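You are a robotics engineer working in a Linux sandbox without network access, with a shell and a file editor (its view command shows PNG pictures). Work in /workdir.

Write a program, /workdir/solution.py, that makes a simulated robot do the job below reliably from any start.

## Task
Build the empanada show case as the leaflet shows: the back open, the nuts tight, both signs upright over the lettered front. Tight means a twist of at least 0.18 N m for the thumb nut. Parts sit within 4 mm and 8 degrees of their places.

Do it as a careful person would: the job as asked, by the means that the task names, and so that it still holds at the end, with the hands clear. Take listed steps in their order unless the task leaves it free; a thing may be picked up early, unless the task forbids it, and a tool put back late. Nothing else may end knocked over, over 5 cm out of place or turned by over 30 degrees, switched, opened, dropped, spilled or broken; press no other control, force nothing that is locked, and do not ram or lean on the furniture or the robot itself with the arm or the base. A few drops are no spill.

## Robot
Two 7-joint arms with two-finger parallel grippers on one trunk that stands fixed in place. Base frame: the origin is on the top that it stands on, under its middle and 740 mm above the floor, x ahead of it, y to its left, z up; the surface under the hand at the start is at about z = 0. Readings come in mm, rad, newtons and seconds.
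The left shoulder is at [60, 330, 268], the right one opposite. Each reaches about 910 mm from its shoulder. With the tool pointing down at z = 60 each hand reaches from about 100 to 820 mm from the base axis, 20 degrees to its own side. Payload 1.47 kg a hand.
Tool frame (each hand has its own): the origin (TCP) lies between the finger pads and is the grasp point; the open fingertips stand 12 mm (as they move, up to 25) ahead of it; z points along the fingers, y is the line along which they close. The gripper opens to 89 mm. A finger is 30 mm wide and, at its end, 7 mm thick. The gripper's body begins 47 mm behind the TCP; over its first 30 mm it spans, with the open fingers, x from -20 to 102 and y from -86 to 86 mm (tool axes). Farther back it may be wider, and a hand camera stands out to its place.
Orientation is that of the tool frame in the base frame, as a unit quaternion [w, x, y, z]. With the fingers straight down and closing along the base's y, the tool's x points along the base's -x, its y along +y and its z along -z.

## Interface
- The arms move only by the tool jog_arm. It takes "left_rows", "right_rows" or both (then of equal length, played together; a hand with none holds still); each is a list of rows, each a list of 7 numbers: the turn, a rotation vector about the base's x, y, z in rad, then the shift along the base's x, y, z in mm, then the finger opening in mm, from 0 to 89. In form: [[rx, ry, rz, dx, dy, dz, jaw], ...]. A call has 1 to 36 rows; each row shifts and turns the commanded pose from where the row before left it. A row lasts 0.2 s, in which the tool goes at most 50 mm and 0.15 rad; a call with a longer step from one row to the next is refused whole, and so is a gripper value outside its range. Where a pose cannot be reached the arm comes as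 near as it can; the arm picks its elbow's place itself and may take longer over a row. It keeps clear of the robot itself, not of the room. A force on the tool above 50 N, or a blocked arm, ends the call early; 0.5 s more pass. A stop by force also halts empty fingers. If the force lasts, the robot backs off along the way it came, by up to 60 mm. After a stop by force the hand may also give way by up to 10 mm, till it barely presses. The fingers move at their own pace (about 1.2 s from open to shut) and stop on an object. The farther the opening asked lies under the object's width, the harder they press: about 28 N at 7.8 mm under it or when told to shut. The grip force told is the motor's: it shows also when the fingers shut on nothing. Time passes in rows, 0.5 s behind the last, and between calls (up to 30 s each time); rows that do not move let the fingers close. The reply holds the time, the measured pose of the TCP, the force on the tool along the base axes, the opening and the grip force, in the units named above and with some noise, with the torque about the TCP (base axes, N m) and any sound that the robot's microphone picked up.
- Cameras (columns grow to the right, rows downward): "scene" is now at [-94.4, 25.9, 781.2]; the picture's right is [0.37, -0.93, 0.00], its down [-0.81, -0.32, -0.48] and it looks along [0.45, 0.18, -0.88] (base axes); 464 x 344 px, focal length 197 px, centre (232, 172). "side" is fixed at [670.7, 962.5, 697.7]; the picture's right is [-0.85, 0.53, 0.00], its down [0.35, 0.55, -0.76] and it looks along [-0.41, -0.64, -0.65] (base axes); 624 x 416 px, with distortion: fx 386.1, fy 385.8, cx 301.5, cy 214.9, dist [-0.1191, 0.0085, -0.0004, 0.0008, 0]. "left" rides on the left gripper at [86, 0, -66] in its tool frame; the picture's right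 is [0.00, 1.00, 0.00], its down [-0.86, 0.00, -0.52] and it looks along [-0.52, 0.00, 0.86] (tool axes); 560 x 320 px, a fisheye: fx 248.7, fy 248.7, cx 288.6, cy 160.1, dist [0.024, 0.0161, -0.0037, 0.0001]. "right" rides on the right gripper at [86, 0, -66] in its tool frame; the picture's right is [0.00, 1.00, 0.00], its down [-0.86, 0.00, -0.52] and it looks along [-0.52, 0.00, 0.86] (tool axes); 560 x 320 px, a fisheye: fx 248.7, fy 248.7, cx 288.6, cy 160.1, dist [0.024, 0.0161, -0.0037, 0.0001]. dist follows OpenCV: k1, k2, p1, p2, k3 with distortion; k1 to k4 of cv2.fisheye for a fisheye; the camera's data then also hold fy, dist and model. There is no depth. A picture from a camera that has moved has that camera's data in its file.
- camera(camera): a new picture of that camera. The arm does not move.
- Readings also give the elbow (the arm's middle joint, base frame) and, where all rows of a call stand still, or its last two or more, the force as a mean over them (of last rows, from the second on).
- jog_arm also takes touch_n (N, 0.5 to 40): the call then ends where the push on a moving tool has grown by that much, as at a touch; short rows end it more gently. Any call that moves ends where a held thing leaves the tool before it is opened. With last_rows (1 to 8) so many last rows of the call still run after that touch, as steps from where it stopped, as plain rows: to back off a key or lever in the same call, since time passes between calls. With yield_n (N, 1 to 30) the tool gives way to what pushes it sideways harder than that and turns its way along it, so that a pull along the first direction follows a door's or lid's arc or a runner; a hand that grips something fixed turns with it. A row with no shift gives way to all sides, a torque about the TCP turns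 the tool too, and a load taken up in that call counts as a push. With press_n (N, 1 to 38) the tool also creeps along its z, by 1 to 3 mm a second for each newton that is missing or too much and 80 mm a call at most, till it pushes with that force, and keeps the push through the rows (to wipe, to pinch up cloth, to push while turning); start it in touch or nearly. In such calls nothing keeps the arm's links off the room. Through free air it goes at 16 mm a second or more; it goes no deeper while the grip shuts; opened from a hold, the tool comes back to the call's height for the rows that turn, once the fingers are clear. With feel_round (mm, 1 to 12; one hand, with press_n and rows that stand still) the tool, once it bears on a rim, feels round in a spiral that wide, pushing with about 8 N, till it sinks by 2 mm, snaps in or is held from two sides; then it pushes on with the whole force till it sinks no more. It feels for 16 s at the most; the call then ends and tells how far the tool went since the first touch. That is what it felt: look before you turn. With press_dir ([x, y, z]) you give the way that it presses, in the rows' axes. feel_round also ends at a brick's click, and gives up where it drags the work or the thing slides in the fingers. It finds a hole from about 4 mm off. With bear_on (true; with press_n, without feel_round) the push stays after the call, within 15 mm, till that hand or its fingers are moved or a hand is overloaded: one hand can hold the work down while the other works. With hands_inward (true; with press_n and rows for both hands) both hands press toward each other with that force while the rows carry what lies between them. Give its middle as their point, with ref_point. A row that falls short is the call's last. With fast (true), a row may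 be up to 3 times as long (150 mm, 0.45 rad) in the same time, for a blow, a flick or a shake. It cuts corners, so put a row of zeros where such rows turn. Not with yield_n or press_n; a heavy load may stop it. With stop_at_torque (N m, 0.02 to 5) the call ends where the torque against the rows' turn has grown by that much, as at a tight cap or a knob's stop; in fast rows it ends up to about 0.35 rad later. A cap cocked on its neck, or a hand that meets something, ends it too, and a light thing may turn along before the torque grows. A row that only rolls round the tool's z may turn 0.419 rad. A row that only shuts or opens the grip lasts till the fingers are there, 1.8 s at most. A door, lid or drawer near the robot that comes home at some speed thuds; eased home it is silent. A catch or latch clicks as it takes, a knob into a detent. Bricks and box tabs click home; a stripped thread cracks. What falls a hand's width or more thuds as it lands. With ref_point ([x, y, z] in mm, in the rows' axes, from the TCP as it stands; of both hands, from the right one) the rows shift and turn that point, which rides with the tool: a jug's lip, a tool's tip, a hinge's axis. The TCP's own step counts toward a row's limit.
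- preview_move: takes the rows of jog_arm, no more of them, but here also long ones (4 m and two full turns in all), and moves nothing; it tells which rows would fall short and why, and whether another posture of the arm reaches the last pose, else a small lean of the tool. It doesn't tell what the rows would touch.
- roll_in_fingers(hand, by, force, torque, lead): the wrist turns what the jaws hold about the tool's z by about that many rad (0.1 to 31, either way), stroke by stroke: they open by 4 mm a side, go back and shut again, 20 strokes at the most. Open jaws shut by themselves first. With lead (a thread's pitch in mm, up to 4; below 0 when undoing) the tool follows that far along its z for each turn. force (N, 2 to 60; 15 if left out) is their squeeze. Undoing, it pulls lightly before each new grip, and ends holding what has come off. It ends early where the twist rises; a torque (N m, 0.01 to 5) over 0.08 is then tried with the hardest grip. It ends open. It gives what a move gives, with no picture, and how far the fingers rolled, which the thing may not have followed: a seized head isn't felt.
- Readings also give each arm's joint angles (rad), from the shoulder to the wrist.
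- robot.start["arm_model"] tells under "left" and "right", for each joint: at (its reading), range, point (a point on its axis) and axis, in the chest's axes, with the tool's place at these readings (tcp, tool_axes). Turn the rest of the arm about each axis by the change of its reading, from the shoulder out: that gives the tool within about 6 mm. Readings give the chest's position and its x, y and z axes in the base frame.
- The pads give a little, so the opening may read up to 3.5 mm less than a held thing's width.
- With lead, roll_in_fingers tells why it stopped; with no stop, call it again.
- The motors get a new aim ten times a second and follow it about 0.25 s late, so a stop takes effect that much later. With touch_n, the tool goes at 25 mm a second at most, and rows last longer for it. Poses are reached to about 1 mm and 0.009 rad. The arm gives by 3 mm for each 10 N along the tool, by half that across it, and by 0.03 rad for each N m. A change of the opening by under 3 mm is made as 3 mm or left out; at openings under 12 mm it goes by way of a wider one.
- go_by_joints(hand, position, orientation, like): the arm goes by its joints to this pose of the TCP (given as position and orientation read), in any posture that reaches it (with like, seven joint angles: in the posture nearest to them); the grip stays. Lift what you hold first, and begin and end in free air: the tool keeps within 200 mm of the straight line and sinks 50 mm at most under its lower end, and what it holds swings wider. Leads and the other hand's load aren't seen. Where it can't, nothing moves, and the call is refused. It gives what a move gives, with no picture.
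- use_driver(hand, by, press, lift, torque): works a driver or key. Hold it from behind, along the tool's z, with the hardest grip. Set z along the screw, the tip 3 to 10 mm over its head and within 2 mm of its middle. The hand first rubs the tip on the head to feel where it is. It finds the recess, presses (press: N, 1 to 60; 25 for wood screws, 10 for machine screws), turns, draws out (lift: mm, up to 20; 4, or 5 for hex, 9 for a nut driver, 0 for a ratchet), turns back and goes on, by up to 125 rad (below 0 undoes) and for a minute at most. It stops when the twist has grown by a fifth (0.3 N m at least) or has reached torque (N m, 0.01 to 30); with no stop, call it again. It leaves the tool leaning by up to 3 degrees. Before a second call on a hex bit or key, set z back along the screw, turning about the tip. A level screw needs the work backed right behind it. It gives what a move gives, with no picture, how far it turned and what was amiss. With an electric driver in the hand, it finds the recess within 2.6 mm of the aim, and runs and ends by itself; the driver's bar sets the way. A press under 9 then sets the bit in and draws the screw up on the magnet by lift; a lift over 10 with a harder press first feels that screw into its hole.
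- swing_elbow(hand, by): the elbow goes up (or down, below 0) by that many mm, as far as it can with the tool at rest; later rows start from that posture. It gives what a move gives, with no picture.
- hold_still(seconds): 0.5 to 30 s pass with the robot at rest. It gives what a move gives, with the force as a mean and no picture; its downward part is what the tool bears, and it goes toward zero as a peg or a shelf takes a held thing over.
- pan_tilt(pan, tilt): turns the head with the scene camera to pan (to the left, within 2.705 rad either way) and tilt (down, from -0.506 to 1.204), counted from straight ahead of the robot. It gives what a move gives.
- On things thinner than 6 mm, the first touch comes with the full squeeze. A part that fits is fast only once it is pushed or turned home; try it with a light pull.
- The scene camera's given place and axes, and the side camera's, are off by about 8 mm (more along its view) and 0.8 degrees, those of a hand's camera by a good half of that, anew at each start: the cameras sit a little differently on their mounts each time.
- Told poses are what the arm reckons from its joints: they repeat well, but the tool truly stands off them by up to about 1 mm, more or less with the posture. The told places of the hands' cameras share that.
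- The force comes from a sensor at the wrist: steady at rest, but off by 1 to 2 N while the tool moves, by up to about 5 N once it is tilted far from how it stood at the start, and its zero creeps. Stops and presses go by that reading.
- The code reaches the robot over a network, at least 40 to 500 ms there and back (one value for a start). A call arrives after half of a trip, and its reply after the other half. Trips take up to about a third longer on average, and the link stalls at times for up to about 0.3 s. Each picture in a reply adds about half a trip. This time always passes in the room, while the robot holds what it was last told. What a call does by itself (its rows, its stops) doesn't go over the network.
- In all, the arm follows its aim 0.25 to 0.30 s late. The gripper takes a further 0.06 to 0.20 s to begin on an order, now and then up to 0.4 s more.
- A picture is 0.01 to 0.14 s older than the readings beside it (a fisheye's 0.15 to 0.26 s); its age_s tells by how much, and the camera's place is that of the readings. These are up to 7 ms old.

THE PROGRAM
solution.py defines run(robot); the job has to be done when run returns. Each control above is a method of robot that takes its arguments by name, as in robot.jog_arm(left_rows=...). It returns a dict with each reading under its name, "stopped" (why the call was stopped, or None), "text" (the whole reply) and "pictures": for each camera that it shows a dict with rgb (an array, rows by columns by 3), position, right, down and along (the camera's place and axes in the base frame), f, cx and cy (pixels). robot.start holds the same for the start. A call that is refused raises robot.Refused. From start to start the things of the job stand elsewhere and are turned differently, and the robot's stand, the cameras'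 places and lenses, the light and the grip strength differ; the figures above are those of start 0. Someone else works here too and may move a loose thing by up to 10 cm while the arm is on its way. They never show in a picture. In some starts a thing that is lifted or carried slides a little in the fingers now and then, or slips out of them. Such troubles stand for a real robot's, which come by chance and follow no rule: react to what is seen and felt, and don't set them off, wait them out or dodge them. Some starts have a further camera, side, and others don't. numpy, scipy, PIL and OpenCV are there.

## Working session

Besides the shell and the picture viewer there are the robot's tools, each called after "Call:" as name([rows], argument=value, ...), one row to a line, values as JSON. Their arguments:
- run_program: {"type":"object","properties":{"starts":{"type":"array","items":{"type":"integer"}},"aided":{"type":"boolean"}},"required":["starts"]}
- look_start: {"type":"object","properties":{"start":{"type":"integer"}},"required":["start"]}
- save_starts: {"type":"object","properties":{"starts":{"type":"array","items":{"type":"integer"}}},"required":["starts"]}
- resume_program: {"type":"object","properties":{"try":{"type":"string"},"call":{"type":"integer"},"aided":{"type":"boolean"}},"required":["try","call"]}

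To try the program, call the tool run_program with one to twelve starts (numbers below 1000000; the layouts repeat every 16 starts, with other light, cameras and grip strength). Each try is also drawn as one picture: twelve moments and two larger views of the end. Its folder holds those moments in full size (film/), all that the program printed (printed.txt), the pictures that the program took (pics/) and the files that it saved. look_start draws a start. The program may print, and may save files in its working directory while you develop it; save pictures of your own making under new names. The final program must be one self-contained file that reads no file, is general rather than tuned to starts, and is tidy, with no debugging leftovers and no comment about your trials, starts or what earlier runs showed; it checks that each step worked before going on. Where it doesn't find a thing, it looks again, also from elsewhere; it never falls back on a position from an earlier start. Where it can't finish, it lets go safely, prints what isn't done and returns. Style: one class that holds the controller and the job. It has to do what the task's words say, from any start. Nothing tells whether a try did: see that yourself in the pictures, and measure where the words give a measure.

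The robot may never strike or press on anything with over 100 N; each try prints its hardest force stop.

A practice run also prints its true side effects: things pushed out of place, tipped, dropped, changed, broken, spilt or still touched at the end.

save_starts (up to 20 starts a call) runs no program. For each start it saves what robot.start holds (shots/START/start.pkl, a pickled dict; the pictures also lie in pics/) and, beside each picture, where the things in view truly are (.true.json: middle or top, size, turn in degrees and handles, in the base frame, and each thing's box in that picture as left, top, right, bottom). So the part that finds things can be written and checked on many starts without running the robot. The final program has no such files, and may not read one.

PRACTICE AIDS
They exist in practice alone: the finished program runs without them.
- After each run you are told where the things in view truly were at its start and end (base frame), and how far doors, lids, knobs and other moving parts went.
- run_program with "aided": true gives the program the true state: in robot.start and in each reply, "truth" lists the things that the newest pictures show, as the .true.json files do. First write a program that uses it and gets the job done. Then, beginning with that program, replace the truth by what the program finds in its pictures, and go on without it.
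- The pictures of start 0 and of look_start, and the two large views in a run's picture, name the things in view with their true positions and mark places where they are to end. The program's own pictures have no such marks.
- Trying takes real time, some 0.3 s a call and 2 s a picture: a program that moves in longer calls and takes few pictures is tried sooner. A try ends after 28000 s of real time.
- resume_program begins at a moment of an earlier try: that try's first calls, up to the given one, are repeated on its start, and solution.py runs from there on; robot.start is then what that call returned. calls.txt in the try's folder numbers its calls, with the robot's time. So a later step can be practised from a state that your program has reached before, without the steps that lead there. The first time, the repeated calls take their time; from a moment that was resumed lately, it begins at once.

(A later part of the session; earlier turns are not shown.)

```bash
cd /workdir; ls -d runs/*start{3,51,67}; for d in $(ls -d runs/*start{3,51}); do echo $d; grep -n -E "chose|take nut" $d/log.txt | grep -E "\[ *1[456][0-9]\.[0-9] +3[0-4][0-9]" | head -5; done; ./lg runs/030_start67/log.txt | sed -n 1,80p | cut -c1-260
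```

```text
runs/012_start3
runs/014_start3
runs/018_start51
runs/028_start51
runs/029_start3
runs/030_start67
runs/031_start3
runs/031_start51
runs/031_start67
runs/032_start3
runs/012_start3
runs/014_start3
runs/018_start51
runs/028_start51
232: 432.2  chose [159.8 321.8  31.2] slant 22 twist -10 room 5 strain 21
292: 513.5  chose [159.9 321.8  31.2] slant 22 twist -10 room 5 strain 21
355: 602.6  chose [160.1 321.7  31.2] slant 22 twist -10 room 5 strain 21
423: 689.4  chose [160.1 321.8  31.2] slant 22 twist -10 room 5 strain 21
492: 778.1  chose [160.3 322.   31.2] slant 22 twist -10 room 5 strain 21
runs/029_start3
92: 192.7  chose [165.1 325.3  31. ] slant 26 twist 18 room 4 berth 4 strain 21
runs/031_start3
runs/031_start51
runs/032_start3
 1.0 1 [389.6 38. 314.2] tw132 w 88.8 F [0. -0.2 -0.2] T [0.03,0.0,0.0]
 4.4 go_b [258. -756.4 400.4] tw35 w 88.8 F [-0.1 0. 0.3] T [0.0,-0.01,0.0]
 4.4 survey nut v0
 5.5 1 [421.3 483. 315.3] tw157 w 88.8 F [-0.2 -0.3 -0.1] T [0.05,-0.03,0.0]
 10.3 go_b [399.6 560. 370.5] tw-34 w 88.8 F [0.2 0.1 -0.4] T [-0.02,0.0,0.0]
 15.2 go_b [299.7 399.9 370.1] tw-106 w 88.8 F [0. -0.1 -0.4] T [0.0,0.0,0.0]
 21.0 go_b [400.3 299.5 370. ] tw5 w 88.8 F [-0.1 0. -0.2] T [0.0,-0.02,-0.02]
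 26.7 go_b [299.9 199.7 370.1] tw118 w 88.8 F [0. 0.1 -0.3] T [0.0,0.0,0.01]
 31.6 go_b [220.4 -19. 370. ] tw155 w 88.8 F [0. 0. -0.2] T [0.01,0.01,0.0]
 37.6 go_b [299.4 -169.7 370. ] tw64 w 88.8 F [-0.2 -0.2 -0.2] T [0.02,-0.03,0.0]
 42.6 go_b [380.3 -0.6 369.9] tw46 w 88.8 F [-0.2 0. -0.3] T [0.01,-0.05,0.0]
 53.6 go_b [316.5 213.6 284.7] tw-146 w 88.8 F [0.2 0. -0.2] T [-0.01,0.04,0.0]
 57.0 1 [316.9 213.6 314.9] tw-146 w 88.8 F [0.2 0.3 -0.3] T [-0.06,0.01,0.0]
 63.1 go_b [365.4 282.6 285.1] tw109 w 88.8 F [0.3 -0.1 -0.2] T [0.02,0.05,0.0]
 66.4 1 [365.3 282.7 314.8] tw109 w 88.8 F [0.3 -0.6 -0.3] T [0.08,0.05,0.0]
 69.3 go_b [435.2 234.6 284.6] tw24 w 88.8 F [0.3 0. -0.2] T [-0.01,0.02,0.01]
 72.5 1 [435. 234.8 314.7] tw24 w 88.8 F [-0.1 -0.1 -0.3] T [0.01,-0.01,0.01]
 75.3 go_b [386.6 164.8 284.6] tw-53 w 88.8 F [0.2 0.1 -0.5] T [-0.01,0.05,0.0]
 76.9 take nut [160.1 190.9 0. ] slant 0 
 108.8 1 [386.8 164.9 314.8] case[61.2 3.4] tw-53 w 88.8 F [0. 0.3 -0.5] T [-0.04,0.0,0.0]
 114.0 go_b [144.3 131.7 315. ] tw142 w 88.8 F [0.2 0.2 -0.2] T [0.0,0.03,0.02]
 114.0 chose [159.6 189.1 31.2] slant 22 twist 130 room 13 berth 58 strain 0
 115.9 fit#46 nut v11 q1.00 [159.3 190.1] d [-0.8 -0.9] vs truth [24.3 -79.9 -0.5] 0.0 z0 tilt 0/0
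 119.0 7 [156.7 180.1 54.4] tw132 w 45.5 F [-0.2 0.3 -0.4] T [-0.02,-0.03,0.0]
 120.4 fit#47 nut v12 q0.83 [159.5 189.9] d [0.2 -0.2] vs truth [24.5 -80.1 -0.5] 0.0 z0 tilt 0/0
 122.3 1 [157.2 179.3 54.2] tw132 w 45.5 F [0. 0.2 0. ] T [-0.02,-0.01,-0.01]
 124.3 5 t5 [159.1 188.6 31.5] tw130 w 45.5 F [-0.2 0. -0.4] T [0.04,-0.05,-0.01]
 126.1 1 [159.2 188.5 31.7] tw130 w 26.1 F [-0.2 -0.2 -0.1] T [0.04,-0.05,0.0]
 127.9 4 [157.7 180.2 52.2] tw132 w 26.1 F [0.1 0. -0.5] T [0.0,-0.01,0.0]
 130.2 7 [142.3 122.7 315.7] tw143 w 25.7 F [0. -0.2 -0.8] T [0.04,-0.01,-0.01]
 130.2 stand nut
 136.7 9 [240.1 145. 314.6] tw76 w 25.7 F [0.1 0. -0.7] T [0.03,-0.02,0.0]
 136.7 chose [238.8 144.9 31.4] slant 22 twist 76 room 24 berth 92 strain 0
 139.3 6 [239. 144.9 76.8] tw76 w 25.7 F [0.3 -0.1 -0.7] T [0.02,0.03,0.0]
 143.1 17 t2 [239.8 144.8 31.6] tw76 w 25.1 F [-0.4 0. 0.5] T [-0.03,-0.01,0.0] stop 14: TOUCH
 145.1 1 [239.8 145. 31.5] tw76 w 45.5 F [0.1 0.1 -0.2] T [-0.02,-0.01,0.0]
 146.5 2 [229.5 139.9 58.9] tw78 w 45.5 F [-0.4 0.7 -0.7] T [-0.06,-0.08,-0.04]
 148.8 7 [177.9 109. 315. ] tw92 w 45.5 F [0.1 -0.3 -0.8] T [0.05,-0.03,0.03]
 148.8 take nut [208.3 313.3 0. ] slant 0 
 165.7 go_b [233.2 222.2 315.2] case[-18.1 -140.1] tw137 w 45.5 F [0.4 -0.4 -0.5] T [0.07,0.04,0.03]
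 165.7 chose [210.8 303.8 30.4] slant 32 twist 115 room 5 berth 24 strain 0
 167.8 fit#48 nut v13 q0.98 [208.1 313.3] d [-0.2 -0. ] vs truth [51.1 -8.7 -0.5] 0.0 z0 tilt 0/0
 170.8 7 [213.8 291.2 51.4] tw119 w 45.5 F [0.3 -0.3 0. ] T [0.04,0.05,0.03]
 172.3 fit#49 nut v14 q1.00 [208.1 312.9] d [-0. -0.4] vs truth [51.1 -9.1 -0.5] 0.0 z0 tilt 0/0
 174.1 1 [213.8 291.1 51.6] tw119 w 45.5 F [0. -0.3 -0.1] T [0.06,0.01,0.01]
 176.1 5 t5 [210.6 303.8 29.9] tw115 w 45.5 F [0.2 -0.1 -0.5] T [0.05,0.03,0.03]
 177.8 1 [210.7 303.5 30.1] tw115 w 26.1 F [0.1 -0.1 0. ] T [0.05,0.03,0.03]
 179.5 4 [213.4 292. 49.1] tw119 w 26.1 F [0. -0.1 -0.6] T [0.02,0.0,0.0]
 181.9 7 [234.9 210.1 315.3] case[-5.9 -140.2] tw139 w 26.1 F [-0.2 -0.3 -0.6] T [0.05,-0.02,-0.02]
 181.9 stand nut
 192.8 32 [304.3 -142.1 315.1] tw-57 w 26.1 F [0.1 -0.3 -0.5] T [0.02,0.03,-0.02]
 192.8 chose [305. -141.8 30.4] slant 32 twist -57 room 10 berth 110 strain 0
 195.5 6 [304.6 -141.4 75.1] tw-57 w 26.1 F [0.6 -0.4 -0.3] T [0.04,0.09,-0.05]
 199.3 17 t2 [304.6 -141.9 30.3] tw-57 w 26.1 F [0.2 -0.8 0.3] T [0.07,0.01,-0.01] stop 14: TOUCH
 201.2 1 [304.5 -141.9 30.3] tw-57 w 45.9 F [0.1 -0.7 -0.2] T [0.06,0.03,-0.02]
 202.8 3 [312.5 -127.7 55.9] tw-59 w 45.9 F [0.4 -0.2 0. ] T [0.01,0.07,-0.03]
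 205.1 7 [355.1 -53.9 314.5] tw-67 w 45.9 F [-0.2 -0.4 -0.7] T [-0.01,0.02,-0.01]
 205.1 take nut [157.7 322. 0. ] slant 0 
 225.5 go_b [233.7 342.2 315.4] tw11 w 45.9 F [0.2 0.1 -0.3] T [-0.03,0.04,0.01]
 225.5 prev 24 [233.7 342.2 315.4] tw11 w 45.9 F [0.2 0.1 -0.3] T [-0.03,0.04,0.01] left hand would fall short: row 8 (row 8: the arm would meet the robot's body; short by 32.0 mm and 0.0 rad; another posture of the arm reaches the last pose)
 227.3 go_b [240.1 344.4 315.2] tw10 w 45.9 F [0.3 0. -0.4] T [-0.02,0.08,-0.01]
 227.3 prev 24 [240.1 344.4 315.2] tw10 w 45.9 F [0.3 0. -0.4] T [-0.02,0.08,-0.01] left hand would fall short: row 7,8 (row 7: the arm would meet the robot's body; short by 6.0 mm and 0.0 rad; another posture of the arm reaches the last pose)
 227.3 prev 34 [240.1 344.4 315.2] tw10 w 45.9 F [0.3 0. -0.4] T [-0.02,0.08,-0.01] left hand would fall short: row 18 (row 18: the arm would meet the robot's body; short by 23.0 mm and 0.0 rad; another posture of the arm reaches the last pose)
 227.3 prev 34 [240.1 344.4 315.2] tw10 w 45.9 F [0.3 0. -0.4] T [-0.02,0.08,-0.01] left hand would fall short: row 17,18 (row 17: the arm would meet the robot's body; short by 3.0 mm and 0.0 rad; another posture of the arm reaches the last pose)
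 227.3 prev 34 [240.1 344.4 315.2] tw10 w 45.9 F [0.3 0. -0.4] T [-0.02,0.08,-0.01] left hand would fall short: row 17,18 (row 17: the arm would meet the robot's body; short by 16.0 mm and 0.0 rad; another posture of the arm reaches the last pose)
 227.3 prev 34 [240.1 344.4 315.2] tw10 w 45.9 F [0.3 0. -0.4] T [-0.02,0.08,-0.01] left hand would fall short: row 17,18 (row 17: the arm would meet the robot's body; short by 11.0 mm and 0.0 rad; another posture of the arm reaches the last pose)
 227.3 prev 34 [240.1 344.4 315.2] tw10 w 45.9 F [0.3 0. -0.4] T [-0.02,0.08,-0.01] left hand would fall short: row 18 (row 18: the arm would meet the robot's body; short by 35.0 mm and 0.0 rad; another posture of the arm reaches the last pose)
 227.3 prev 34 [240.1 344.4 315.2] tw10 w 45.9 F [0.3 0. -0.4] T [-0.02,0.08,-0.01] left hand would fall short: row 17,18 (row 17: the arm would meet the robot's body; short by 20.0 mm and 0.0 rad; another posture of the arm reaches the last pose)
 227.3 prev 34 [240.1 344.4 315.2] tw10 w 45.9 F [0.3 0. -0.4] T [-0.02,0.08,-0.01] left hand would fall short: row 18 (row 18: the arm would meet the robot's body; short by 29.0 mm and 0.0 rad; another posture of the arm reaches the last pose)
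 227.3 prev 34 [240.1 344.4 315.2] tw10 w 45.9 F [0.3 0. -0.4] T [-0.02,0.08,-0.01] left hand would fall short: row 17,18 (row 17: the arm would meet the robot's body; short by 26.0 mm and 0.0 rad; another posture of the arm reaches the last pose)
 227.3 prev 34 [240.1 344.4 315.2] tw10 w 45.9 F [0.3 0. -0.4] T [-0.02,0.08,-0.01] left hand would fall short: row 17,18,19,20,21,22,23,24,25,26,27 (row 17: the arm would meet the robot's body; short by 25.0 mm and 0.0 rad; another posture of the arm reaches 
 227.3 prev 34 [240.1 344.4 315.2] tw10 w 45.9 F [0.3 0. -0.4] T [-0.02,0.08,-0.01] left hand would fall short: row 17,18 (row 17: the arm would meet the robot's body; short by 32.0 mm and 0.0 rad; another posture of the arm reaches the last pose)
 227.3 prev 34 [240.1 344.4 315.2] tw10 w 45.9 F [0.3 0. -0.4] T [-0.02,0.08,-0.01] left hand would fall short: row 17,18 (row 17: the arm would meet the robot's body; short by 26.0 mm and 0.0 rad; another posture of the arm reaches the last pose)
 227.3 prev 34 [240.1 344.4 315.2] tw10 w 45.9 F [0.3 0. -0.4] T [-0.02,0.08,-0.01] left hand would fall short: row 17,18 (row 17: the arm would meet the robot's body; short by 37.0 mm and 0.0 rad; another posture of the arm reaches the last pose)
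 227.3 prev 34 [240.1 344.4 315.2] tw10 w 45.9 F [0.3 0. -0.4] T [-0.02,0.08,-0.01] left hand would fall short: row 17,18,19,20,21,22,23,24,25,26,27 (row 17: the arm would meet the robot's body; short by 39.0 mm and 0.0 rad; another posture of the arm reaches 
 227.3 prev 34 [240.1 344.4 315.2] tw10 w 45.9 F [0.3 0. -0.4] T [-0.02,0.08,-0.01] left hand would fall short: row 17,18 (row 17: the arm would meet the robot's body; short by 32.0 mm and 0.0 rad; another posture of the arm reaches the last pose)
 227.3 prev 34 [240.1 344.4 315.2] tw10 w 45.9 F [0.3 0. -0.4] T [-0.02,0.08,-0.01] left hand would fall short: row 17,18 (row 17: the arm would meet the robot's body; short by 37.0 mm and 0.0 rad; another posture of the arm reaches the last pose)
 227.3 prev 34 [240.1 344.4 315.2] tw10 w 45.9 F [0.3 0. -0.4] T [-0.02,0.08,-0.01] left hand would fall short: row 16,17,18,19,20,21,22,23,24,25,26,27,28 (row 16: the arm would meet the robot's body; short by 12.0 mm and 0.0 rad; another posture of the arm re
 227.3 prev 34 [240.1 344.4 315.2] tw10 w 45.9 F [0.3 0. -0.4] T [-0.02,0.08,-0.01] left hand would fall short: row 17,18,19,20,21,22,23,24,25,26,27 (row 17: the arm would meet the robot's body; short by 16.0 mm and 0.0 rad; another posture of the arm reaches 
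 227.3 prev 34 [240.1 344.4 315.2] tw10 w 45.9 F [0.3 0. -0.4] T [-0.02,0.08,-0.01] left hand would fall short: row 17,18 (row 17: the arm would meet the robot's body; short by 33.0 mm and 0.0 rad; another posture of the arm reaches the last pose)
```

```bash
cd /workdir; ./lg runs/029_start3/log.txt | sed -n 72,100p | cut -c1-230; echo; ./lg runs/028_start51/log.txt | grep -A12 "432.2 chose" | cut -c1-230; cat x7.py t3.py; for d in runs/031_start{3,51,67}; do cat $d/printed.txt | head -20 | cut -c1-250; done
```

```text
 216.1 fit#57 nut v19 q0.84 [300.1 559.8] d [4.4] HELD 
 219.1 7 [308.5 562.1 69.4] tw-28 w 25.9 F [0.1 -0.8 -0.1] T [0.13,0.02,-0.05]
 223.2 15 t2 [308.3 562.1 30.4] tw-28 w 25.9 F [0.3 -0.4 1.2] T [0.1,0.03,-0.03] stop 15: TOUCH
 224.8 1 [308.3 562.1 30.3] tw-28 w 46.1 F [0.3 -0.4 0.8] T [0.09,0.01,-0.04]
 226.4 3 [321.2 565.4 57.6] tw-27 w 46.1 F [0.5 -0.4 0.4] T [0.08,0.05,-0.04]
 228.9 8 [442.3 598.4 315.1] tw-20 w 46.1 F [0.6 -0.5 0.1] T [0.1,0.09,-0.04]
 237.3 go_b [268.7 138. 315. ] case[71.4 -116.8] tw-3 w 46.1 F [0.3 -0.5 1.1] T [0.0,-0.03,-0.01]
 237.3 chose [142.8 264. 30.4] slant 32 twist -6 room 11 berth 13 strain 0
 239.2 fit#58 nut v20 q0.82 [135.7 269.9] d [-0.1 -1.1] vs truth [0.7 -0.1] 0.0 z0 tilt 0
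 242.3 8 [151.4 254.1 50.7] tw-5 w 46.1 F [0.1 -0.3 1.1] T [-0.02,-0.07,-0.02]
 243.7 fit#59 nut v21 q0.79 [134.6 270.3] d [-1.2 0.4] vs truth [-0.4 0.3] 0.0 z0 tilt 0
 245.5 1 [150.5 254.1 51.1] tw-5 w 46.1 F [0.2 -0.2 0.8] T [-0.01,-0.04,-0.01]
 247.4 5 t5 [141.5 263.1 30.5] tw-6 w 46.1 F [0.1 -0.1 0.9] T [-0.03,-0.06,0.0]
 249.3 1 [141.6 263. 30.6] tw-6 w 25.9 F [0. -0.1 1.2] T [-0.04,-0.05,0.01]
 251.1 4 [149.5 254.8 49.2] tw-5 w 25.9 F [0.3 -0.2 0.3] T [-0.01,-0.01,0.01]
 253.7 8 [267.6 136.8 314. ] case[72.4 -118.1] tw-2 w 25.9 F [-0.1 -0.2 0.3] T [-0.02,-0.06,-0.01]
 259.9 20 [330.2 -170.9 315.2] tw152 w 25.9 F [0.3 -0.5 -0.4] T [0.08,0.06,-0.03]
 259.9 chose [330. -170. 30.4] slant 32 twist 152 room 1 berth 132 strain 12
 261.7 truth in hand [1.2 -0.1 0.4] tilt 0
 261.7 fit#60 nut v22 q0.62 [330.1 -180.8] d [3.2] HELD 
 264.8 7 [330.2 -170.7 70.7] tw152 w 25.9 F [0.6 -1.1 -0.1] T [0.18,0.11,-0.04]
 268.8 15 t2 [330.1 -171.4 31. ] tw152 w 25.9 F [0.7 -0.7 0.8] T [0.14,0.08,-0.03] stop 15: TOUCH
 270.7 1 [330.3 -170.2 30.8] tw152 w 46.1 F [0.3 -0.7 0.3] T [0.14,0.07,-0.02]
 272.3 3 [330.2 -154.7 56.6] tw151 w 46.1 F [0.6 -0.7 0.2] T [0.13,0.1,-0.05]
 274.9 8 [330.2 6.7 314.6] tw140 w 46.1 F [0.5 -0.8 0.4] T [0.15,0.08,-0.04]
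 274.9 PRINT nuts [(array([300. ,-61.6]),5),(array([240. ,145.6]),10),(array([300.,560.]),4),(array([330.,-180.]),17)]
 274.9 END wall 524 {'jog_arm': 233,'go_by_joints': 80,'hold_still': 41,'camera': 74,'preview_move': 9}

 432.2 chose [159.8 321.8 31.2] slant 22 twist -10 room 5 strain 21
 433.9 fit#123 nut v41 q0.82 [157.9 322.3] d [-0. 0.] vs truth [0.9 0.3] 0.0 z0 tilt 0
 437.1 8 [169.2 319.6 54.5] tw-9 w 46.4 F [0.6 0.5 -0.9] T [-0.04,0.14,0.02]
 438.5 fit#124 nut v42 q0.83 [156.9 322.2] d [-0.9 -0.1] vs truth [-0.1 0.2] 0.0 z0 tilt 0
 440.2 1 [168.9 319.4 54.4] tw-9 w 46.4 F [0.4 0.4 -0.6] T [-0.03,0.09,0.01]
 441.5 5 t5 [166.6 319.3 50.5] tw-9 w 46.4 F [0.3 0.7 -0.5] T [-0.06,0.07,0.03] left hand out of reach,approached as far as the arm can: row 2 (row 2: the arm would meet the robot's body; short by 5.0 mm and 0.0 rad)
 441.5 PRINT nut: the arm could not reach
 442.6 1 [166.8 319.3 50.6] tw-9 w 46.4 F [0.2 0.7 -0.4] T [-0.07,0.04,0.03]
 445.1 8 [270.9 291.4 315.3] case[-80.8 -92.5] tw-5 w 46.4 F [0.2 0.4 -0.7] T [-0.04,0.06,0.01]
 447.4 go_b [399.5 560.4 370.2] tw-34 w 46.4 F [0.3 0.1 -0.5] T [-0.02,0.02,0.0]
 452.1 go_b [299.7 400. 369.5] tw-107 w 46.4 F [0. 0.2 -0.7] T [-0.06,0.0,0.01]
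 457.5 go_b [400. 300. 370.3] case[-69.9 36.4] tw5 w 46.4 F [0.2 0.5 -0.3] T [-0.07,0.03,-0.02]
 462.9 go_b [300.2 199.9 370.1] case[14.1 -77.3] tw119 w 46.4 F [0.3 0.4 -0.3] T [-0.04,0.07,0.0]
WALL = 500
def job(s):
    T = s.robot.start['truth']; T = T['things'] if isinstance(T, dict) else T
    s.case = pose(374, 225, yaw=-81)
    s.use('right'); s.travel(s.upright(-65, 470, CRUISE + 85, 35)); s.use('left')
    jaw = {3: 36, 11: 46, 0: 62, 2: 89}[s.layout()]
    nut = Thing('nut', pose(157.5, 322)); s.loose = [nut]; s.grip(jaw); print('jaw', jaw)
    def mk(lean, shift, turn): return nut.where @ pose(z=28.5, yaw=turn) @ pose(z=(8 - shift) * np.sin(np.radians(lean)) - 23.5, pitch=lean) @ pose(-shift, 0, 25) @ DOWN
    s.travel(s.backed(min((mk(30, 3, t) for t in range(0, 360, 15)), key=lambda t: abs(s.polar(t)[3] - 10) - t[0, 3] * 5)))
    for lean in (22, 26, 32, 38):
        for shift in (0, 4, 8):
            R = sorted((t for t in (mk(l, shift * np.sign(l), t) if l > 0 else nut.where @ pose(z=28.5, yaw=t) @ pose(z=(8 - shift) * np.sin(np.radians(lean)) - 23.5, pitch=l) @ pose(shift, 0, 25) @ DOWN for l in (lean, -lean) for t in range(0, 360, 15)) if t[0, 2] < 0 and abs(s.polar(t)[3]) < 50), key=lambda t: s.polar(t)[3])
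            ok = [s.reachable([t, s.backed(t)], s.sweep(s.backed(t), np.linspace(0.2, 1, 5))) for t in R]
            print(lean, shift, *['%d%s%d/%d' % (s.polar(t)[3], '.#'[k], s.berth(at(t, hand_points(jaw))).min(), min(s.room(at(t, hand_points(jaw)), nut), at(t, [115, 0, -47])[2])) for k, t in zip(ok, R)])
Dev.run = job
from off import *
s=mk(); s.case=pose(374,225,yaw=-81)
s.loose=[Thing('nut',pose(157.7,322)),Thing('nut',pose(135,270)),Thing('nut',pose(240,145)),Thing('pane rack',pose(176,535,yaw=-99)),Thing('sign rack',pose(152,104.5,yaw=-67)),Thing('short pane',pose(169,490,8,yaw=-99),1),Thing('long pane',pose(221,528,8,yaw=-99),1)]
s.aim=pose(355,-54,315,yaw=-67)@DOWN
n=s.loose[0]; g=s.grasps(n); print([len(x) for x in g])
R=s.ranked(g[0],46,n); print(len(R))
for k,t in enumerate(R[:70]):
    p=at(t,hand_points(46)); print(k,t[:3,3],'sl %.0f tw %.0f room %.0f berth %.0f strain %.0f'%(slant(t),s.polar(t)[3],s.room(p,n),s.berth(p).min(),s.strain(t)))
shoulder [ 59.9 329.9 268.1]
(157.5, 322) left 0 j3 0.0 z532 ##....#... sl 26 tw 18
(157.5, 322) left -0.7 j3 -0.7 z473 ##....#... sl 26 tw 18
(157.5, 322) left -1.3 j3 -0.8 z395 ##....#... sl 26 tw 18
(157.5, 322) left 0.7 j3 0.7 z303 ##....#... sl 26 tw 18
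(157.5, 322) left 1.3 j3 0.8 z401 ##....#... sl 26 tw 18
(157.5, 322) right 0 j3 0.0 z536 .......... sl 32 tw -125
built 0
end 49.9 []
shoulder [ 60.1 330.  267.9]
(157.5, 322) left 0 j3 -0.0 z533 ##....#... sl 26 tw 18
(157.5, 322) left -0.7 j3 -0.7 z473 ##....#... sl 26 tw 18
(157.5, 322) left -1.3 j3 -0.8 z396 ##....#... sl 26 tw 18
(157.5, 322) left 0.7 j3 0.7 z304 ##....#... sl 26 tw 18
(157.5, 322) left 1.3 j3 0.8 z400 ##....#... sl 26 tw 18
(157.5, 322) right 0 j3 0.1 z536 .......... sl 32 tw -125
built 0
end 52.3 []
shoulder [ 60.1 329.8 267.9]
(157.5, 322) left 0 j3 0.0 z532 ##....#... sl 26 tw 18
(157.5, 322) left -0.7 j3 -0.7 z472 ##....#... sl 26 tw 18
(157.5, 322) left -1.3 j3 -0.8 z396 ##....#... sl 26 tw 18
(157.5, 322) left 0.7 j3 0.7 z304 ##....#... sl 26 tw 18
(157.5, 322) left 1.3 j3 0.8 z399 ##....#... sl 26 tw 18
(157.5, 322) right 0 j3 0.0 z535 .......... sl 32 tw -125
built 0
end 56.8 []
```

```bash
cd /workdir; sed 's/  */ /g' runs/029_start3/log.txt | sed -n 86,104p | cut -c1-330; grep -n "225.5" runs/030_start67/log.txt | sed 's/  */ /g' | cut -c1-400; sed 's/  */ /g' runs/031_start3/log.txt | head -20 | cut -c1-330
```

```text
 175.3 jog_ 7 [235.2 136.4 69.3] tw-72 j3 0.13 w 25.9 F [-0.2 0.3 0.5] T [-0.14, -0.03, -0.01]
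 179.3 jog_ 15 {'touch_n': 2} [235.4 136.1 30.3] tw-72 j3 0.12 w 25.9 F [-0.4 0. 1.1] T [-0.11, -0.03, -0.02] stopped in row 15: TOUCH
 181.1 jog_ 1 [235.5 136.2 30.3] tw-72 j3 0.12 w 46.1 F [-0.2 0.1 0.8] T [-0.11, -0.03, -0.01]
 182.6 jog_ 3 [227.3 122.3 55.4] tw-69 j3 0.16 w 46.1 F [0. 0.7 0.8] T [-0.18, -0.01, -0.03]
 185.2 jog_ 8 [147. -17.8 315. ] tw-44 j3 0.36 w 46.1 F [0.3 0.1 0.5] T [-0.08, 0.02, 0.02]
 192.7 go_b [298.6 361.5 315.1] tw8 j3 -0.01 w 46.1 F [ 0.4 -0.5 0. ] T [0.09, 0.08, -0.04]
 192.7 chose [165.1 325.3 31. ] slant 26 twist 18 room 4 berth 4 strain 21
 194.4 fit#55 nut v17 q0.82 [157.3 323.4] d [0.1 0.2] vs truth [0.3 1.4] 0.0 z0 tilt 0
 197.7 jog_ 8 [175.1 328.2 52.2] tw16 j3 0.02 w 46.1 F [ 0.3 -0.3 0.2] T [0.06, 0.04, -0.02]
 199.0 fit#56 nut v18 q0.73 [156.2 322.5] d [-1.1 -0.9] vs truth [-0.8 0.5] 0.0 z0 tilt 0
 200.8 jog_ 1 [175. 327.3 52.6] tw16 j3 0.02 w 46.1 F [ 0.4 -0.2 0.5] T [0.06, 0.04, -0.02]
 204.2 jog_ 5 {'touch_n': 5} [164.2 324.7 30.5] tw18 j3 -1.37 w 46.1 F [ 0.4 -0.5 0.5] T [0.1, 0.03, -0.04]
 205.9 jog_ 1 [164. 324.8 30.4] tw18 j3 -1.37 w 25.9 F [ 0.2 -0.6 0.9] T [0.11, 0.03, -0.04]
 207.8 jog_ 4 [173.3 327.3 50.1] tw16 j3 -1.28 w 25.9 F [ 0.4 -0.9 0.1] T [0.14, 0.04, -0.07]
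 210.5 jog_ 8 [298.5 360.2 314.5] tw8 j3 -0.91 w 25.9 F [ 0.5 -0.3 -0.1] T [0.06, 0.06, -0.04]
 214.3 jog_ 9 [308.2 562.4 314.1] tw-28 j3 -1.15 w 25.9 F [ 0.6 -0.4 -0.1] T [0.08, 0.08, -0.03]
 214.3 chose [308.1 562.2 30.9] slant 26 twist -28 room 12 berth 235 strain 0
 216.1 truth in hand [ 0.7 0. -0.6] tilt 1
 216.1 fit#57 nut v19 q0.84 [300.1 559.8] d [4.4] HELD 
91: 225.5 go_b [233.7 342.2 315.4] tw11 j3 0.00 w 45.9 F [ 0.2 0.1 -0.3] T [-0.03, 0.04, 0.01]
92: 225.5 prev 24 [233.7 342.2 315.4] tw11 j3 0.00 w 45.9 F [ 0.2 0.1 -0.3] T [-0.03, 0.04, 0.01] left hand would fall short: row 8 (row 8: the arm would meet the robot's body; short by 32.0 mm and 0.0 rad; another posture of the arm reaches the last pose)
 0.0 PRINT shoulder [ 59.9 329.9 268.1]
 1.0 jog_ 1 [390.5 30.9 314.3] tw132 j3 0.09 w 88.9 F [-0.1 0. -0.1] T [0.0, -0.01, 0.01]
 4.5 go_b [ 257.8 -756.5 399.6] tw35 j3 -0.82 w 88.9 F [0. 0.1 0. ] T [-0.03, 0.0, 0.01]
 10.0 go_b [233.5 341.8 315.1] tw11 j3 0.00 w 88.9 F [ 0.4 -0.3 0.3] T [0.08, 0.06, -0.04]
 10.0 prev 21 [233.5 341.8 315.1] tw11 j3 0.00 w 88.9 F [ 0.4 -0.3 0.3] T [0.08, 0.06, -0.04] left hand would fall short: row 13 (row 13: the arm would meet the robot's body; short by 15.0 mm and 0.0 rad; another posture of the arm reaches the last pose)
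 10.0 prev 21 [233.5 341.8 315.1] tw11 j3 0.00 w 88.9 F [ 0.4 -0.3 0.3] T [0.08, 0.06, -0.04] left hand would fall short: row 13 (row 13: the arm would meet the robot's body; short by 15.0 mm and 0.0 rad; another posture of the arm reaches the last pose)
 10.0 prev 21 [233.5 341.8 315.1] tw11 j3 0.00 w 88.9 F [ 0.4 -0.3 0.3] T [0.08, 0.06, -0.04] left hand would fall short: row 12, 13 (row 12: the arm would meet the robot's body; short by 5.0 mm and 0.0 rad; another posture of the arm reaches the last pose)
 10.0 prev 21 [233.5 341.8 315.1] tw11 j3 0.00 w 88.9 F [ 0.4 -0.3 0.3] T [0.08, 0.06, -0.04] left hand would fall short: row 13 (row 13: the arm would meet the robot's body; short by 25.0 mm and 0.0 rad; another posture of the arm reaches the last pose)
 10.0 prev 21 [233.5 341.8 315.1] tw11 j3 0.00 w 88.9 F [ 0.4 -0.3 0.3] T [0.08, 0.06, -0.04] left hand would fall short: row 12, 13, 14 (row 12: the arm would meet the robot's body; short by 16.0 mm and 0.0 rad; another posture of the arm reaches the last pose)
 10.0 prev 21 [233.5 341.8 315.1] tw11 j3 0.00 w 88.9 F [ 0.4 -0.3 0.3] T [0.08, 0.06, -0.04] left hand would fall short: row 12, 13 (row 12: the arm would meet the robot's body; short by 18.0 mm and 0.0 rad; another posture of the arm reaches the last pose)
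 10.0 prev 21 [233.5 341.8 315.1] tw11 j3 0.00 w 88.9 F [ 0.4 -0.3 0.3] T [0.08, 0.06, -0.04] left hand would fall short: row 12, 13, 14 (row 12: the arm would meet the robot's body; short by 25.0 mm and 0.0 rad; another posture of the arm reaches the last pose)
 10.0 PRINT (157.5, 322) left 0 j3 0.0 z532 ##....#... sl 26 tw 18
 16.3 go_b [233.4 342.4 315. ] tw11 j3 -0.67 w 88.9 F [ 0.5 -0.3 0.6] T [0.06, 0.03, -0.03]
 16.3 prev 21 [233.4 342.4 315. ] tw11 j3 -0.67 w 88.9 F [ 0.5 -0.3 0.6] T [0.06, 0.03, -0.03] left hand would fall short: row 13 (row 13: the arm would meet the robot's body; short by 14.0 mm and 0.0 rad; another posture of the arm reaches the last pose)
 16.3 prev 21 [233.4 342.4 315. ] tw11 j3 -0.67 w 88.9 F [ 0.5 -0.3 0.6] T [0.06, 0.03, -0.03] left hand would fall short: row 13 (row 13: the arm would meet the robot's body; short by 15.0 mm and 0.0 rad; another posture of the arm reaches the last pose)
 16.3 prev 21 [233.4 342.4 315. ] tw11 j3 -0.67 w 88.9 F [ 0.5 -0.3 0.6] T [0.06, 0.03, -0.03] left hand would fall short: row 12, 13 (row 12: the arm would meet the robot's body; short by 5.0 mm and 0.0 rad; another posture of the arm reaches the last pose)
 16.3 prev 21 [233.4 342.4 315. ] tw11 j3 -0.67 w 88.9 F [ 0.5 -0.3 0.6] T [0.06, 0.03, -0.03] left hand would fall short: row 13 (row 13: the arm would meet the robot's body; short by 25.0 mm and 0.0 rad; another posture of the arm reaches the last pose)
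 16.3 prev 21 [233.4 342.4 315. ] tw11 j3 -0.67 w 88.9 F [ 0.5 -0.3 0.6] T [0.06, 0.03, -0.03] left hand would fall short: row 12, 13, 14 (row 12: the arm would meet the robot's body; short by 16.0 mm and 0.0 rad; another posture of the arm reaches the last pose)
 16.3 prev 21 [233.4 342.4 315. ] tw11 j3 -0.67 w 88.9 F [ 0.5 -0.3 0.6] T [0.06, 0.03, -0.03] left hand would fall short: row 12, 13 (row 12: the arm would meet the robot's body; short by 18.0 mm and 0.0 rad; another posture of the arm reaches the last pose)
 16.3 prev 21 [233.4 342.4 315. ] tw11 j3 -0.67 w 88.9 F [ 0.5 -0.3 0.6] T [0.06, 0.03, -0.03] left hand would fall short: row 12, 13, 14 (row 12: the arm would meet the robot's body; short by 16.0 mm and 0.0 rad; another posture of the arm reaches the last pose)
```

```bash
cd /workdir; for d in runs/030_start*; do echo $d $(grep -A4 "take post.*post rack" $d/log.txt | grep chose | sed -E 's/.*chose//; s/ +/ /g; s/\[ ?([0-9-]+)\.[0-9]* ([0-9-]+)\.[0-9]* [0-9.]* ?\]/(\1,\2)/; s/slant /s/; s/twist /t/; s/room /r/; s/berth /b/; s/strain /x/' | head -4 | tr '\n' ';'); done; ls runs/030_start66 | head -50 | tr '\n' ' '; ls runs/030_start66/pics | head -5; ./lg runs/030_start66/log.txt | grep -E "PRINT|seek|rummage|any#|DROP|TILT|stock|survey" | cut -c1-220
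```

```text
runs/030_start64 (130,-36) s0 t-0 r32 b16 x0; (141,-95) s0 t-1 r32 b20 x0; (149,-138) s30 t-0 r39 b18 x0; (179,-210) s30 t88 r66 b22 x0;
runs/030_start65 (89,91) s0 t-7 r32 b21 x0; (105,31) s30 t-99 r11 b6 x0; (105,-28) s30 t-97 r11 b6 x0; (89,-88) s0 t-94 r63 b16 x0;
runs/030_start66 (188,-9) s0 t-24 r32 b49 x0; (185,-69) s0 t-20 r32 b54 x0; (182,-129) s0 t-18 r32 b7 x0; (195,-190) s30 t72 r66 b28 x0;
runs/030_start67
runs/030_start68 (195,-62) s0 t-5 r32 b68 x0; (210,-120) s0 t-4 r32 b62 x0; (225,-179) s0 t-3 r32 b29 x0; (239,-237) s0 t87 r63 b18 x0;
runs/030_start69 (219,-32) s0 t-40 r32 b81 x0; (202,-90) s0 t-35 r32 b39 x0; (185,-147) s0 t149 r32 b36 x9; (174,-186) s54 t-28 r57 b25 x0;
runs/030_start70 (118,19) s0 t-13 r32 b6 x0; (115,-40) s0 t-11 r32 b9 x0; (112,-100) s0 t-100 r3 b32 x0; (128,-160) s54 t-101 r57 b19 x0;
runs/030_start71 (129,-19) s0 t-15 r32 b16 x0; (126,-80) s0 t-12 r32 b18 x0; (120,-179) s54 t-11 r57 b4 x0;
runs/030_start72 (123,-11) s0 t21 r32 b12 x0; (123,-10) s0 t113 r3 b16 x0; (155,-62) s0 t19 r32 b50 x0; (186,-113) s0 t16 r32 b55 x0;
runs/030_start73 (174,-55) s0 t-4 r32 b45 x0; (186,-113) s0 t-4 r32 b42 x0; (199,-172) s0 t-3 r32 b13 x0; (227,-228) s30 t85 r66 b50 x0;
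runs/030_start74 (166,-81) s0 t-47 r32 b29 x0; (133,-131) s0 t138 r32 b27 x0; (110,-167) s30 t142 r40 b30 x2; (79,-214) s54 t145 r17 b13 x5;
runs/030_start75 (210,-76) s0 t-55 r32 b54 x0; (176,-125) s0 t131 r32 b52 x0; (151,-161) s30 t134 r39 b53 x0; (119,-208) s42 t139 r47 b18 x0;
calls.txt film film.png log.txt pics printed.txt solution.py v000.png v001.png v002.png v003.png v004.png v005.png v006.png v007.png v008.png v009.png v010.png v011.png v012.png v013.png v014.png v015.png v016.png v017.png v018.png v019.png v020.png v021.png v022.png v023.png v024.png v025.png v026.png v027.png v028.png v029.png v030.png v031.png v032.png v033.png v034.png v035.png v036.png v037.png v038.png v039.png v040.png v041.png v042.png 000_left.json
000_left.png
000_right.json
000_right.png
000_scene.json
 3.6 survey tea light v0
 105.8 DROP tea light [321.9 199.8 315. ]
 110.2 PRINT tea light: the tea light left the fingers
 111.7 survey tea light v13
 139.6 seek tea light [371.8 243.6 285. ]
 179.2 rummage#0 tea light v20+8 42s 0.07[259.7 53.5 39.9]
 179.2 any#71 q0.22 [256.6 59. 38.5] vs truth [-6.4 30. 30.5] 0.0 z0 tilt 0/3
 179.2 any#72 q0.20 [254.9 59.4 39. ] vs truth [-8.1 30.4 31. ] 0.0 z0 tilt 0/5
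 179.2 stock tea light [261. 28.2 8. ] z axis [0. 0. 1.] vs truth [-2. -0.8 0. ] 0.0 z0 tilt 0/0
 179.2 rummage#1 tea light v13+7 67s 0.18[263.7 29.2 23.9]
 179.2 seek tea light [263.7 29.2 23.9]
 238.2 rummage#2 tea light v28+8 31s 0.18[261.7 26.5 17.6]
 238.2 rummage#3 tea light v28+8 29s 0.17[260.8 26.8 18.6]
 238.2 any#73 q0.96 [260.9 28.3 7.4] vs truth [-2.1 -0.7 -0.6] 0.0 z0 tilt 0/2
 238.2 any#74 q0.96 [260.9 28.3 7.4] vs truth [-2.1 -0.7 -0.6] 0.0 z0 tilt 0/2
 238.2 stock tea light [260.9 28.3 8. ] z axis [0. -0. 1.] vs truth [-2.1 -0.7 0. ] 0.0 z0 tilt 0/0
 561.5 DROP black sign [131.4 99.6 315. ]
 564.9 PRINT black sign: the black sign left the fingers
 566.4 survey black sign v71
 592.9 seek black sign [131.5 99.5 270. ]
```

```bash
cd /workdir; cat data.py | head -40; cat show.py; ls runs/030_start66/pics | tail -3; cat runs/030_start66/pics/0*left.json | head -c 900; echo; grep -n "camera" runs/030_start66/calls.txt | head -30 | cut -c1-100; grep -E "fit#[0-9]* base" runs/030_start66/log.txt | head -5
```

```text
import glob,json,pickle,re,numpy as np
DIRS=sorted(glob.glob('runs/012_start*')+glob.glob('runs/013_start*'),key=lambda d:int(d.split('start')[1])%16)
def truth(n):
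    T={}
    for f in glob.glob(f'/workdir/shots/{n%16}/pics/*.true.json'):
        for t in json.load(open(f))['things']: T[(t['name'],*t['centre'])]=t
    out={}
    for t in T.values(): out.setdefault(t['name'],[]).append((*t['centre'][:2],t['yaw']))
    return out
def pics(d,pat): return [pickle.load(open(f,'rb')) for f in sorted(glob.glob(f'{d}/{pat}.pkl'))]
import sys,cv2,numpy as np
# show.py out cols scale files...   (hand pictures are turned upright)
out,cols,sc=sys.argv[1],int(sys.argv[2]),float(sys.argv[3])
ims=[]
for f in sys.argv[4:]:
    i=cv2.imread(f)
    if i.shape[:2]==(320,560): i=i[::-1,::-1]
    i=cv2.resize(i,None,fx=sc,fy=sc,interpolation=cv2.INTER_CUBIC)
    cv2.putText(i,f.split('/')[-1][:-4],(5,16),0,0.55,(0,255,255),1)
    ims.append(i)
h=max(i.shape[0] for i in ims); w=max(i.shape[1] for i in ims)
M=np.zeros(((len(ims)+cols-1)//cols*h,cols*w,3),np.uint8)
for k,i in enumerate(ims): M[(k//cols)*h:(k//cols)*h+i.shape[0],(k%cols)*w:(k%cols)*w+i.shape[1]]=i
cv2.imwrite(out,M)
415_left.png
418_left.json
418_left.png
{"position": [295.3, 511.5, 356.7], "right": [0.0, 1.0, -0.003], "down": [0.8567, 0.0016, 0.5159], "along": [0.5159, -0.0026, -0.8567], "f": 248.7, "cx": 288.6, "cy": 160.1, "fy": 248.7, "dist": [0.024, 0.0161, -0.0037, 0.0001], "model": "fisheye", "age_s": 0.183}{"position": [470.5, 560.2, 452.4], "right": [-0.0018, -1.0, 0.0057], "down": [-0.9439, 0.0036, 0.3303], "along": [-0.3303, -0.0048, -0.9439], "f": 248.7, "cx": 288.6, "cy": 160.1, "fy": 248.7, "dist": [0.024, 0.0161, -0.0037, 0.0001], "model": "fisheye", "age_s": 0.172}{"position": [299.3, 330.2, 452.0], "right": [-1.0, -0.004, -0.0011], "down": [-0.0041, 0.946, 0.3241], "along": [-0.0003, 0.3241, -0.946], "f": 248.7, "cx": 288.6, "cy": 160.1, "fy": 248.7, "dist": [0.024, 0.0161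, -0.0037, 0.0001], "model": "fisheye", "age_s": 0.161}{"position": [470.2, 300.7, 452.1], "right": [-0.0046, -1.0, 0.0025], "down": [-0.944, 0.0052, 0.
5:5 10.1 s camera
8:8 13.9 s camera
11:11 18.5 s camera
14:14 23.0 s camera
17:17 25.9 s camera
20:20 29.9 s camera
23:23 33.4 s camera
26:26 42.1 s camera
30:30 51.0 s camera
34:34 55.6 s camera
38:38 60.1 s camera
43:43 94.1 s camera
46:46 97.5 s camera
57:57 115.1 s camera
60:60 118.8 s camera
63:63 123.3 s camera
66:66 127.8 s camera
69:69 131.4 s camera
72:72 136.2 s camera
75:75 139.7 s camera
79:79 158.4 s camera
82:82 161.7 s camera
85:85 164.6 s camera
88:88 167.4 s camera
91:91 170.2 s camera
94:94 173.0 s camera
97:97 176.0 s camera
100:100 179.3 s camera
104:104 217.5 s camera
107:107 220.5 s camera
 139.6  fit#48 base v19 q0.76 [389.5 233.6] d [ 0.2 -0.  -0. ] vs truth [ -0.5  -1.4 -84. ] -0.4 z0 tilt 0/0
 288.5  fit#82 base v38 q0.84 [389.3 234.1] d [-0.6 -0.1  0.1] vs truth [ -0.7  -0.9 -84. ] -0.3 z0 tilt 0/0
 302.2  fit#86 base v40 q0.79 [389.5 234. ] d [0.2 0.2 0. ] vs truth [ -0.5  -1.  -84. ] -0.3 z0 tilt 0/0
 324.6  fit#93 base v43 q0.68 [390. 234.] d [ 0.1  0.5 -0.1] vs truth [  0.  -1. -84.] -0.4 z0 tilt 0/0
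 344.7  fit#97 base v45 q0.71 [389.7 234.2] d [-0.3 -0.2 -0. ] vs truth [ -0.3  -0.8 -84. ] -0.4 z0 tilt 0/0
```

```bash
cd /workdir; python3 show.py v/a.png 2 1.3 runs/030_start66/v02{0,2,4,6}.png
```

```text
(no output)
```

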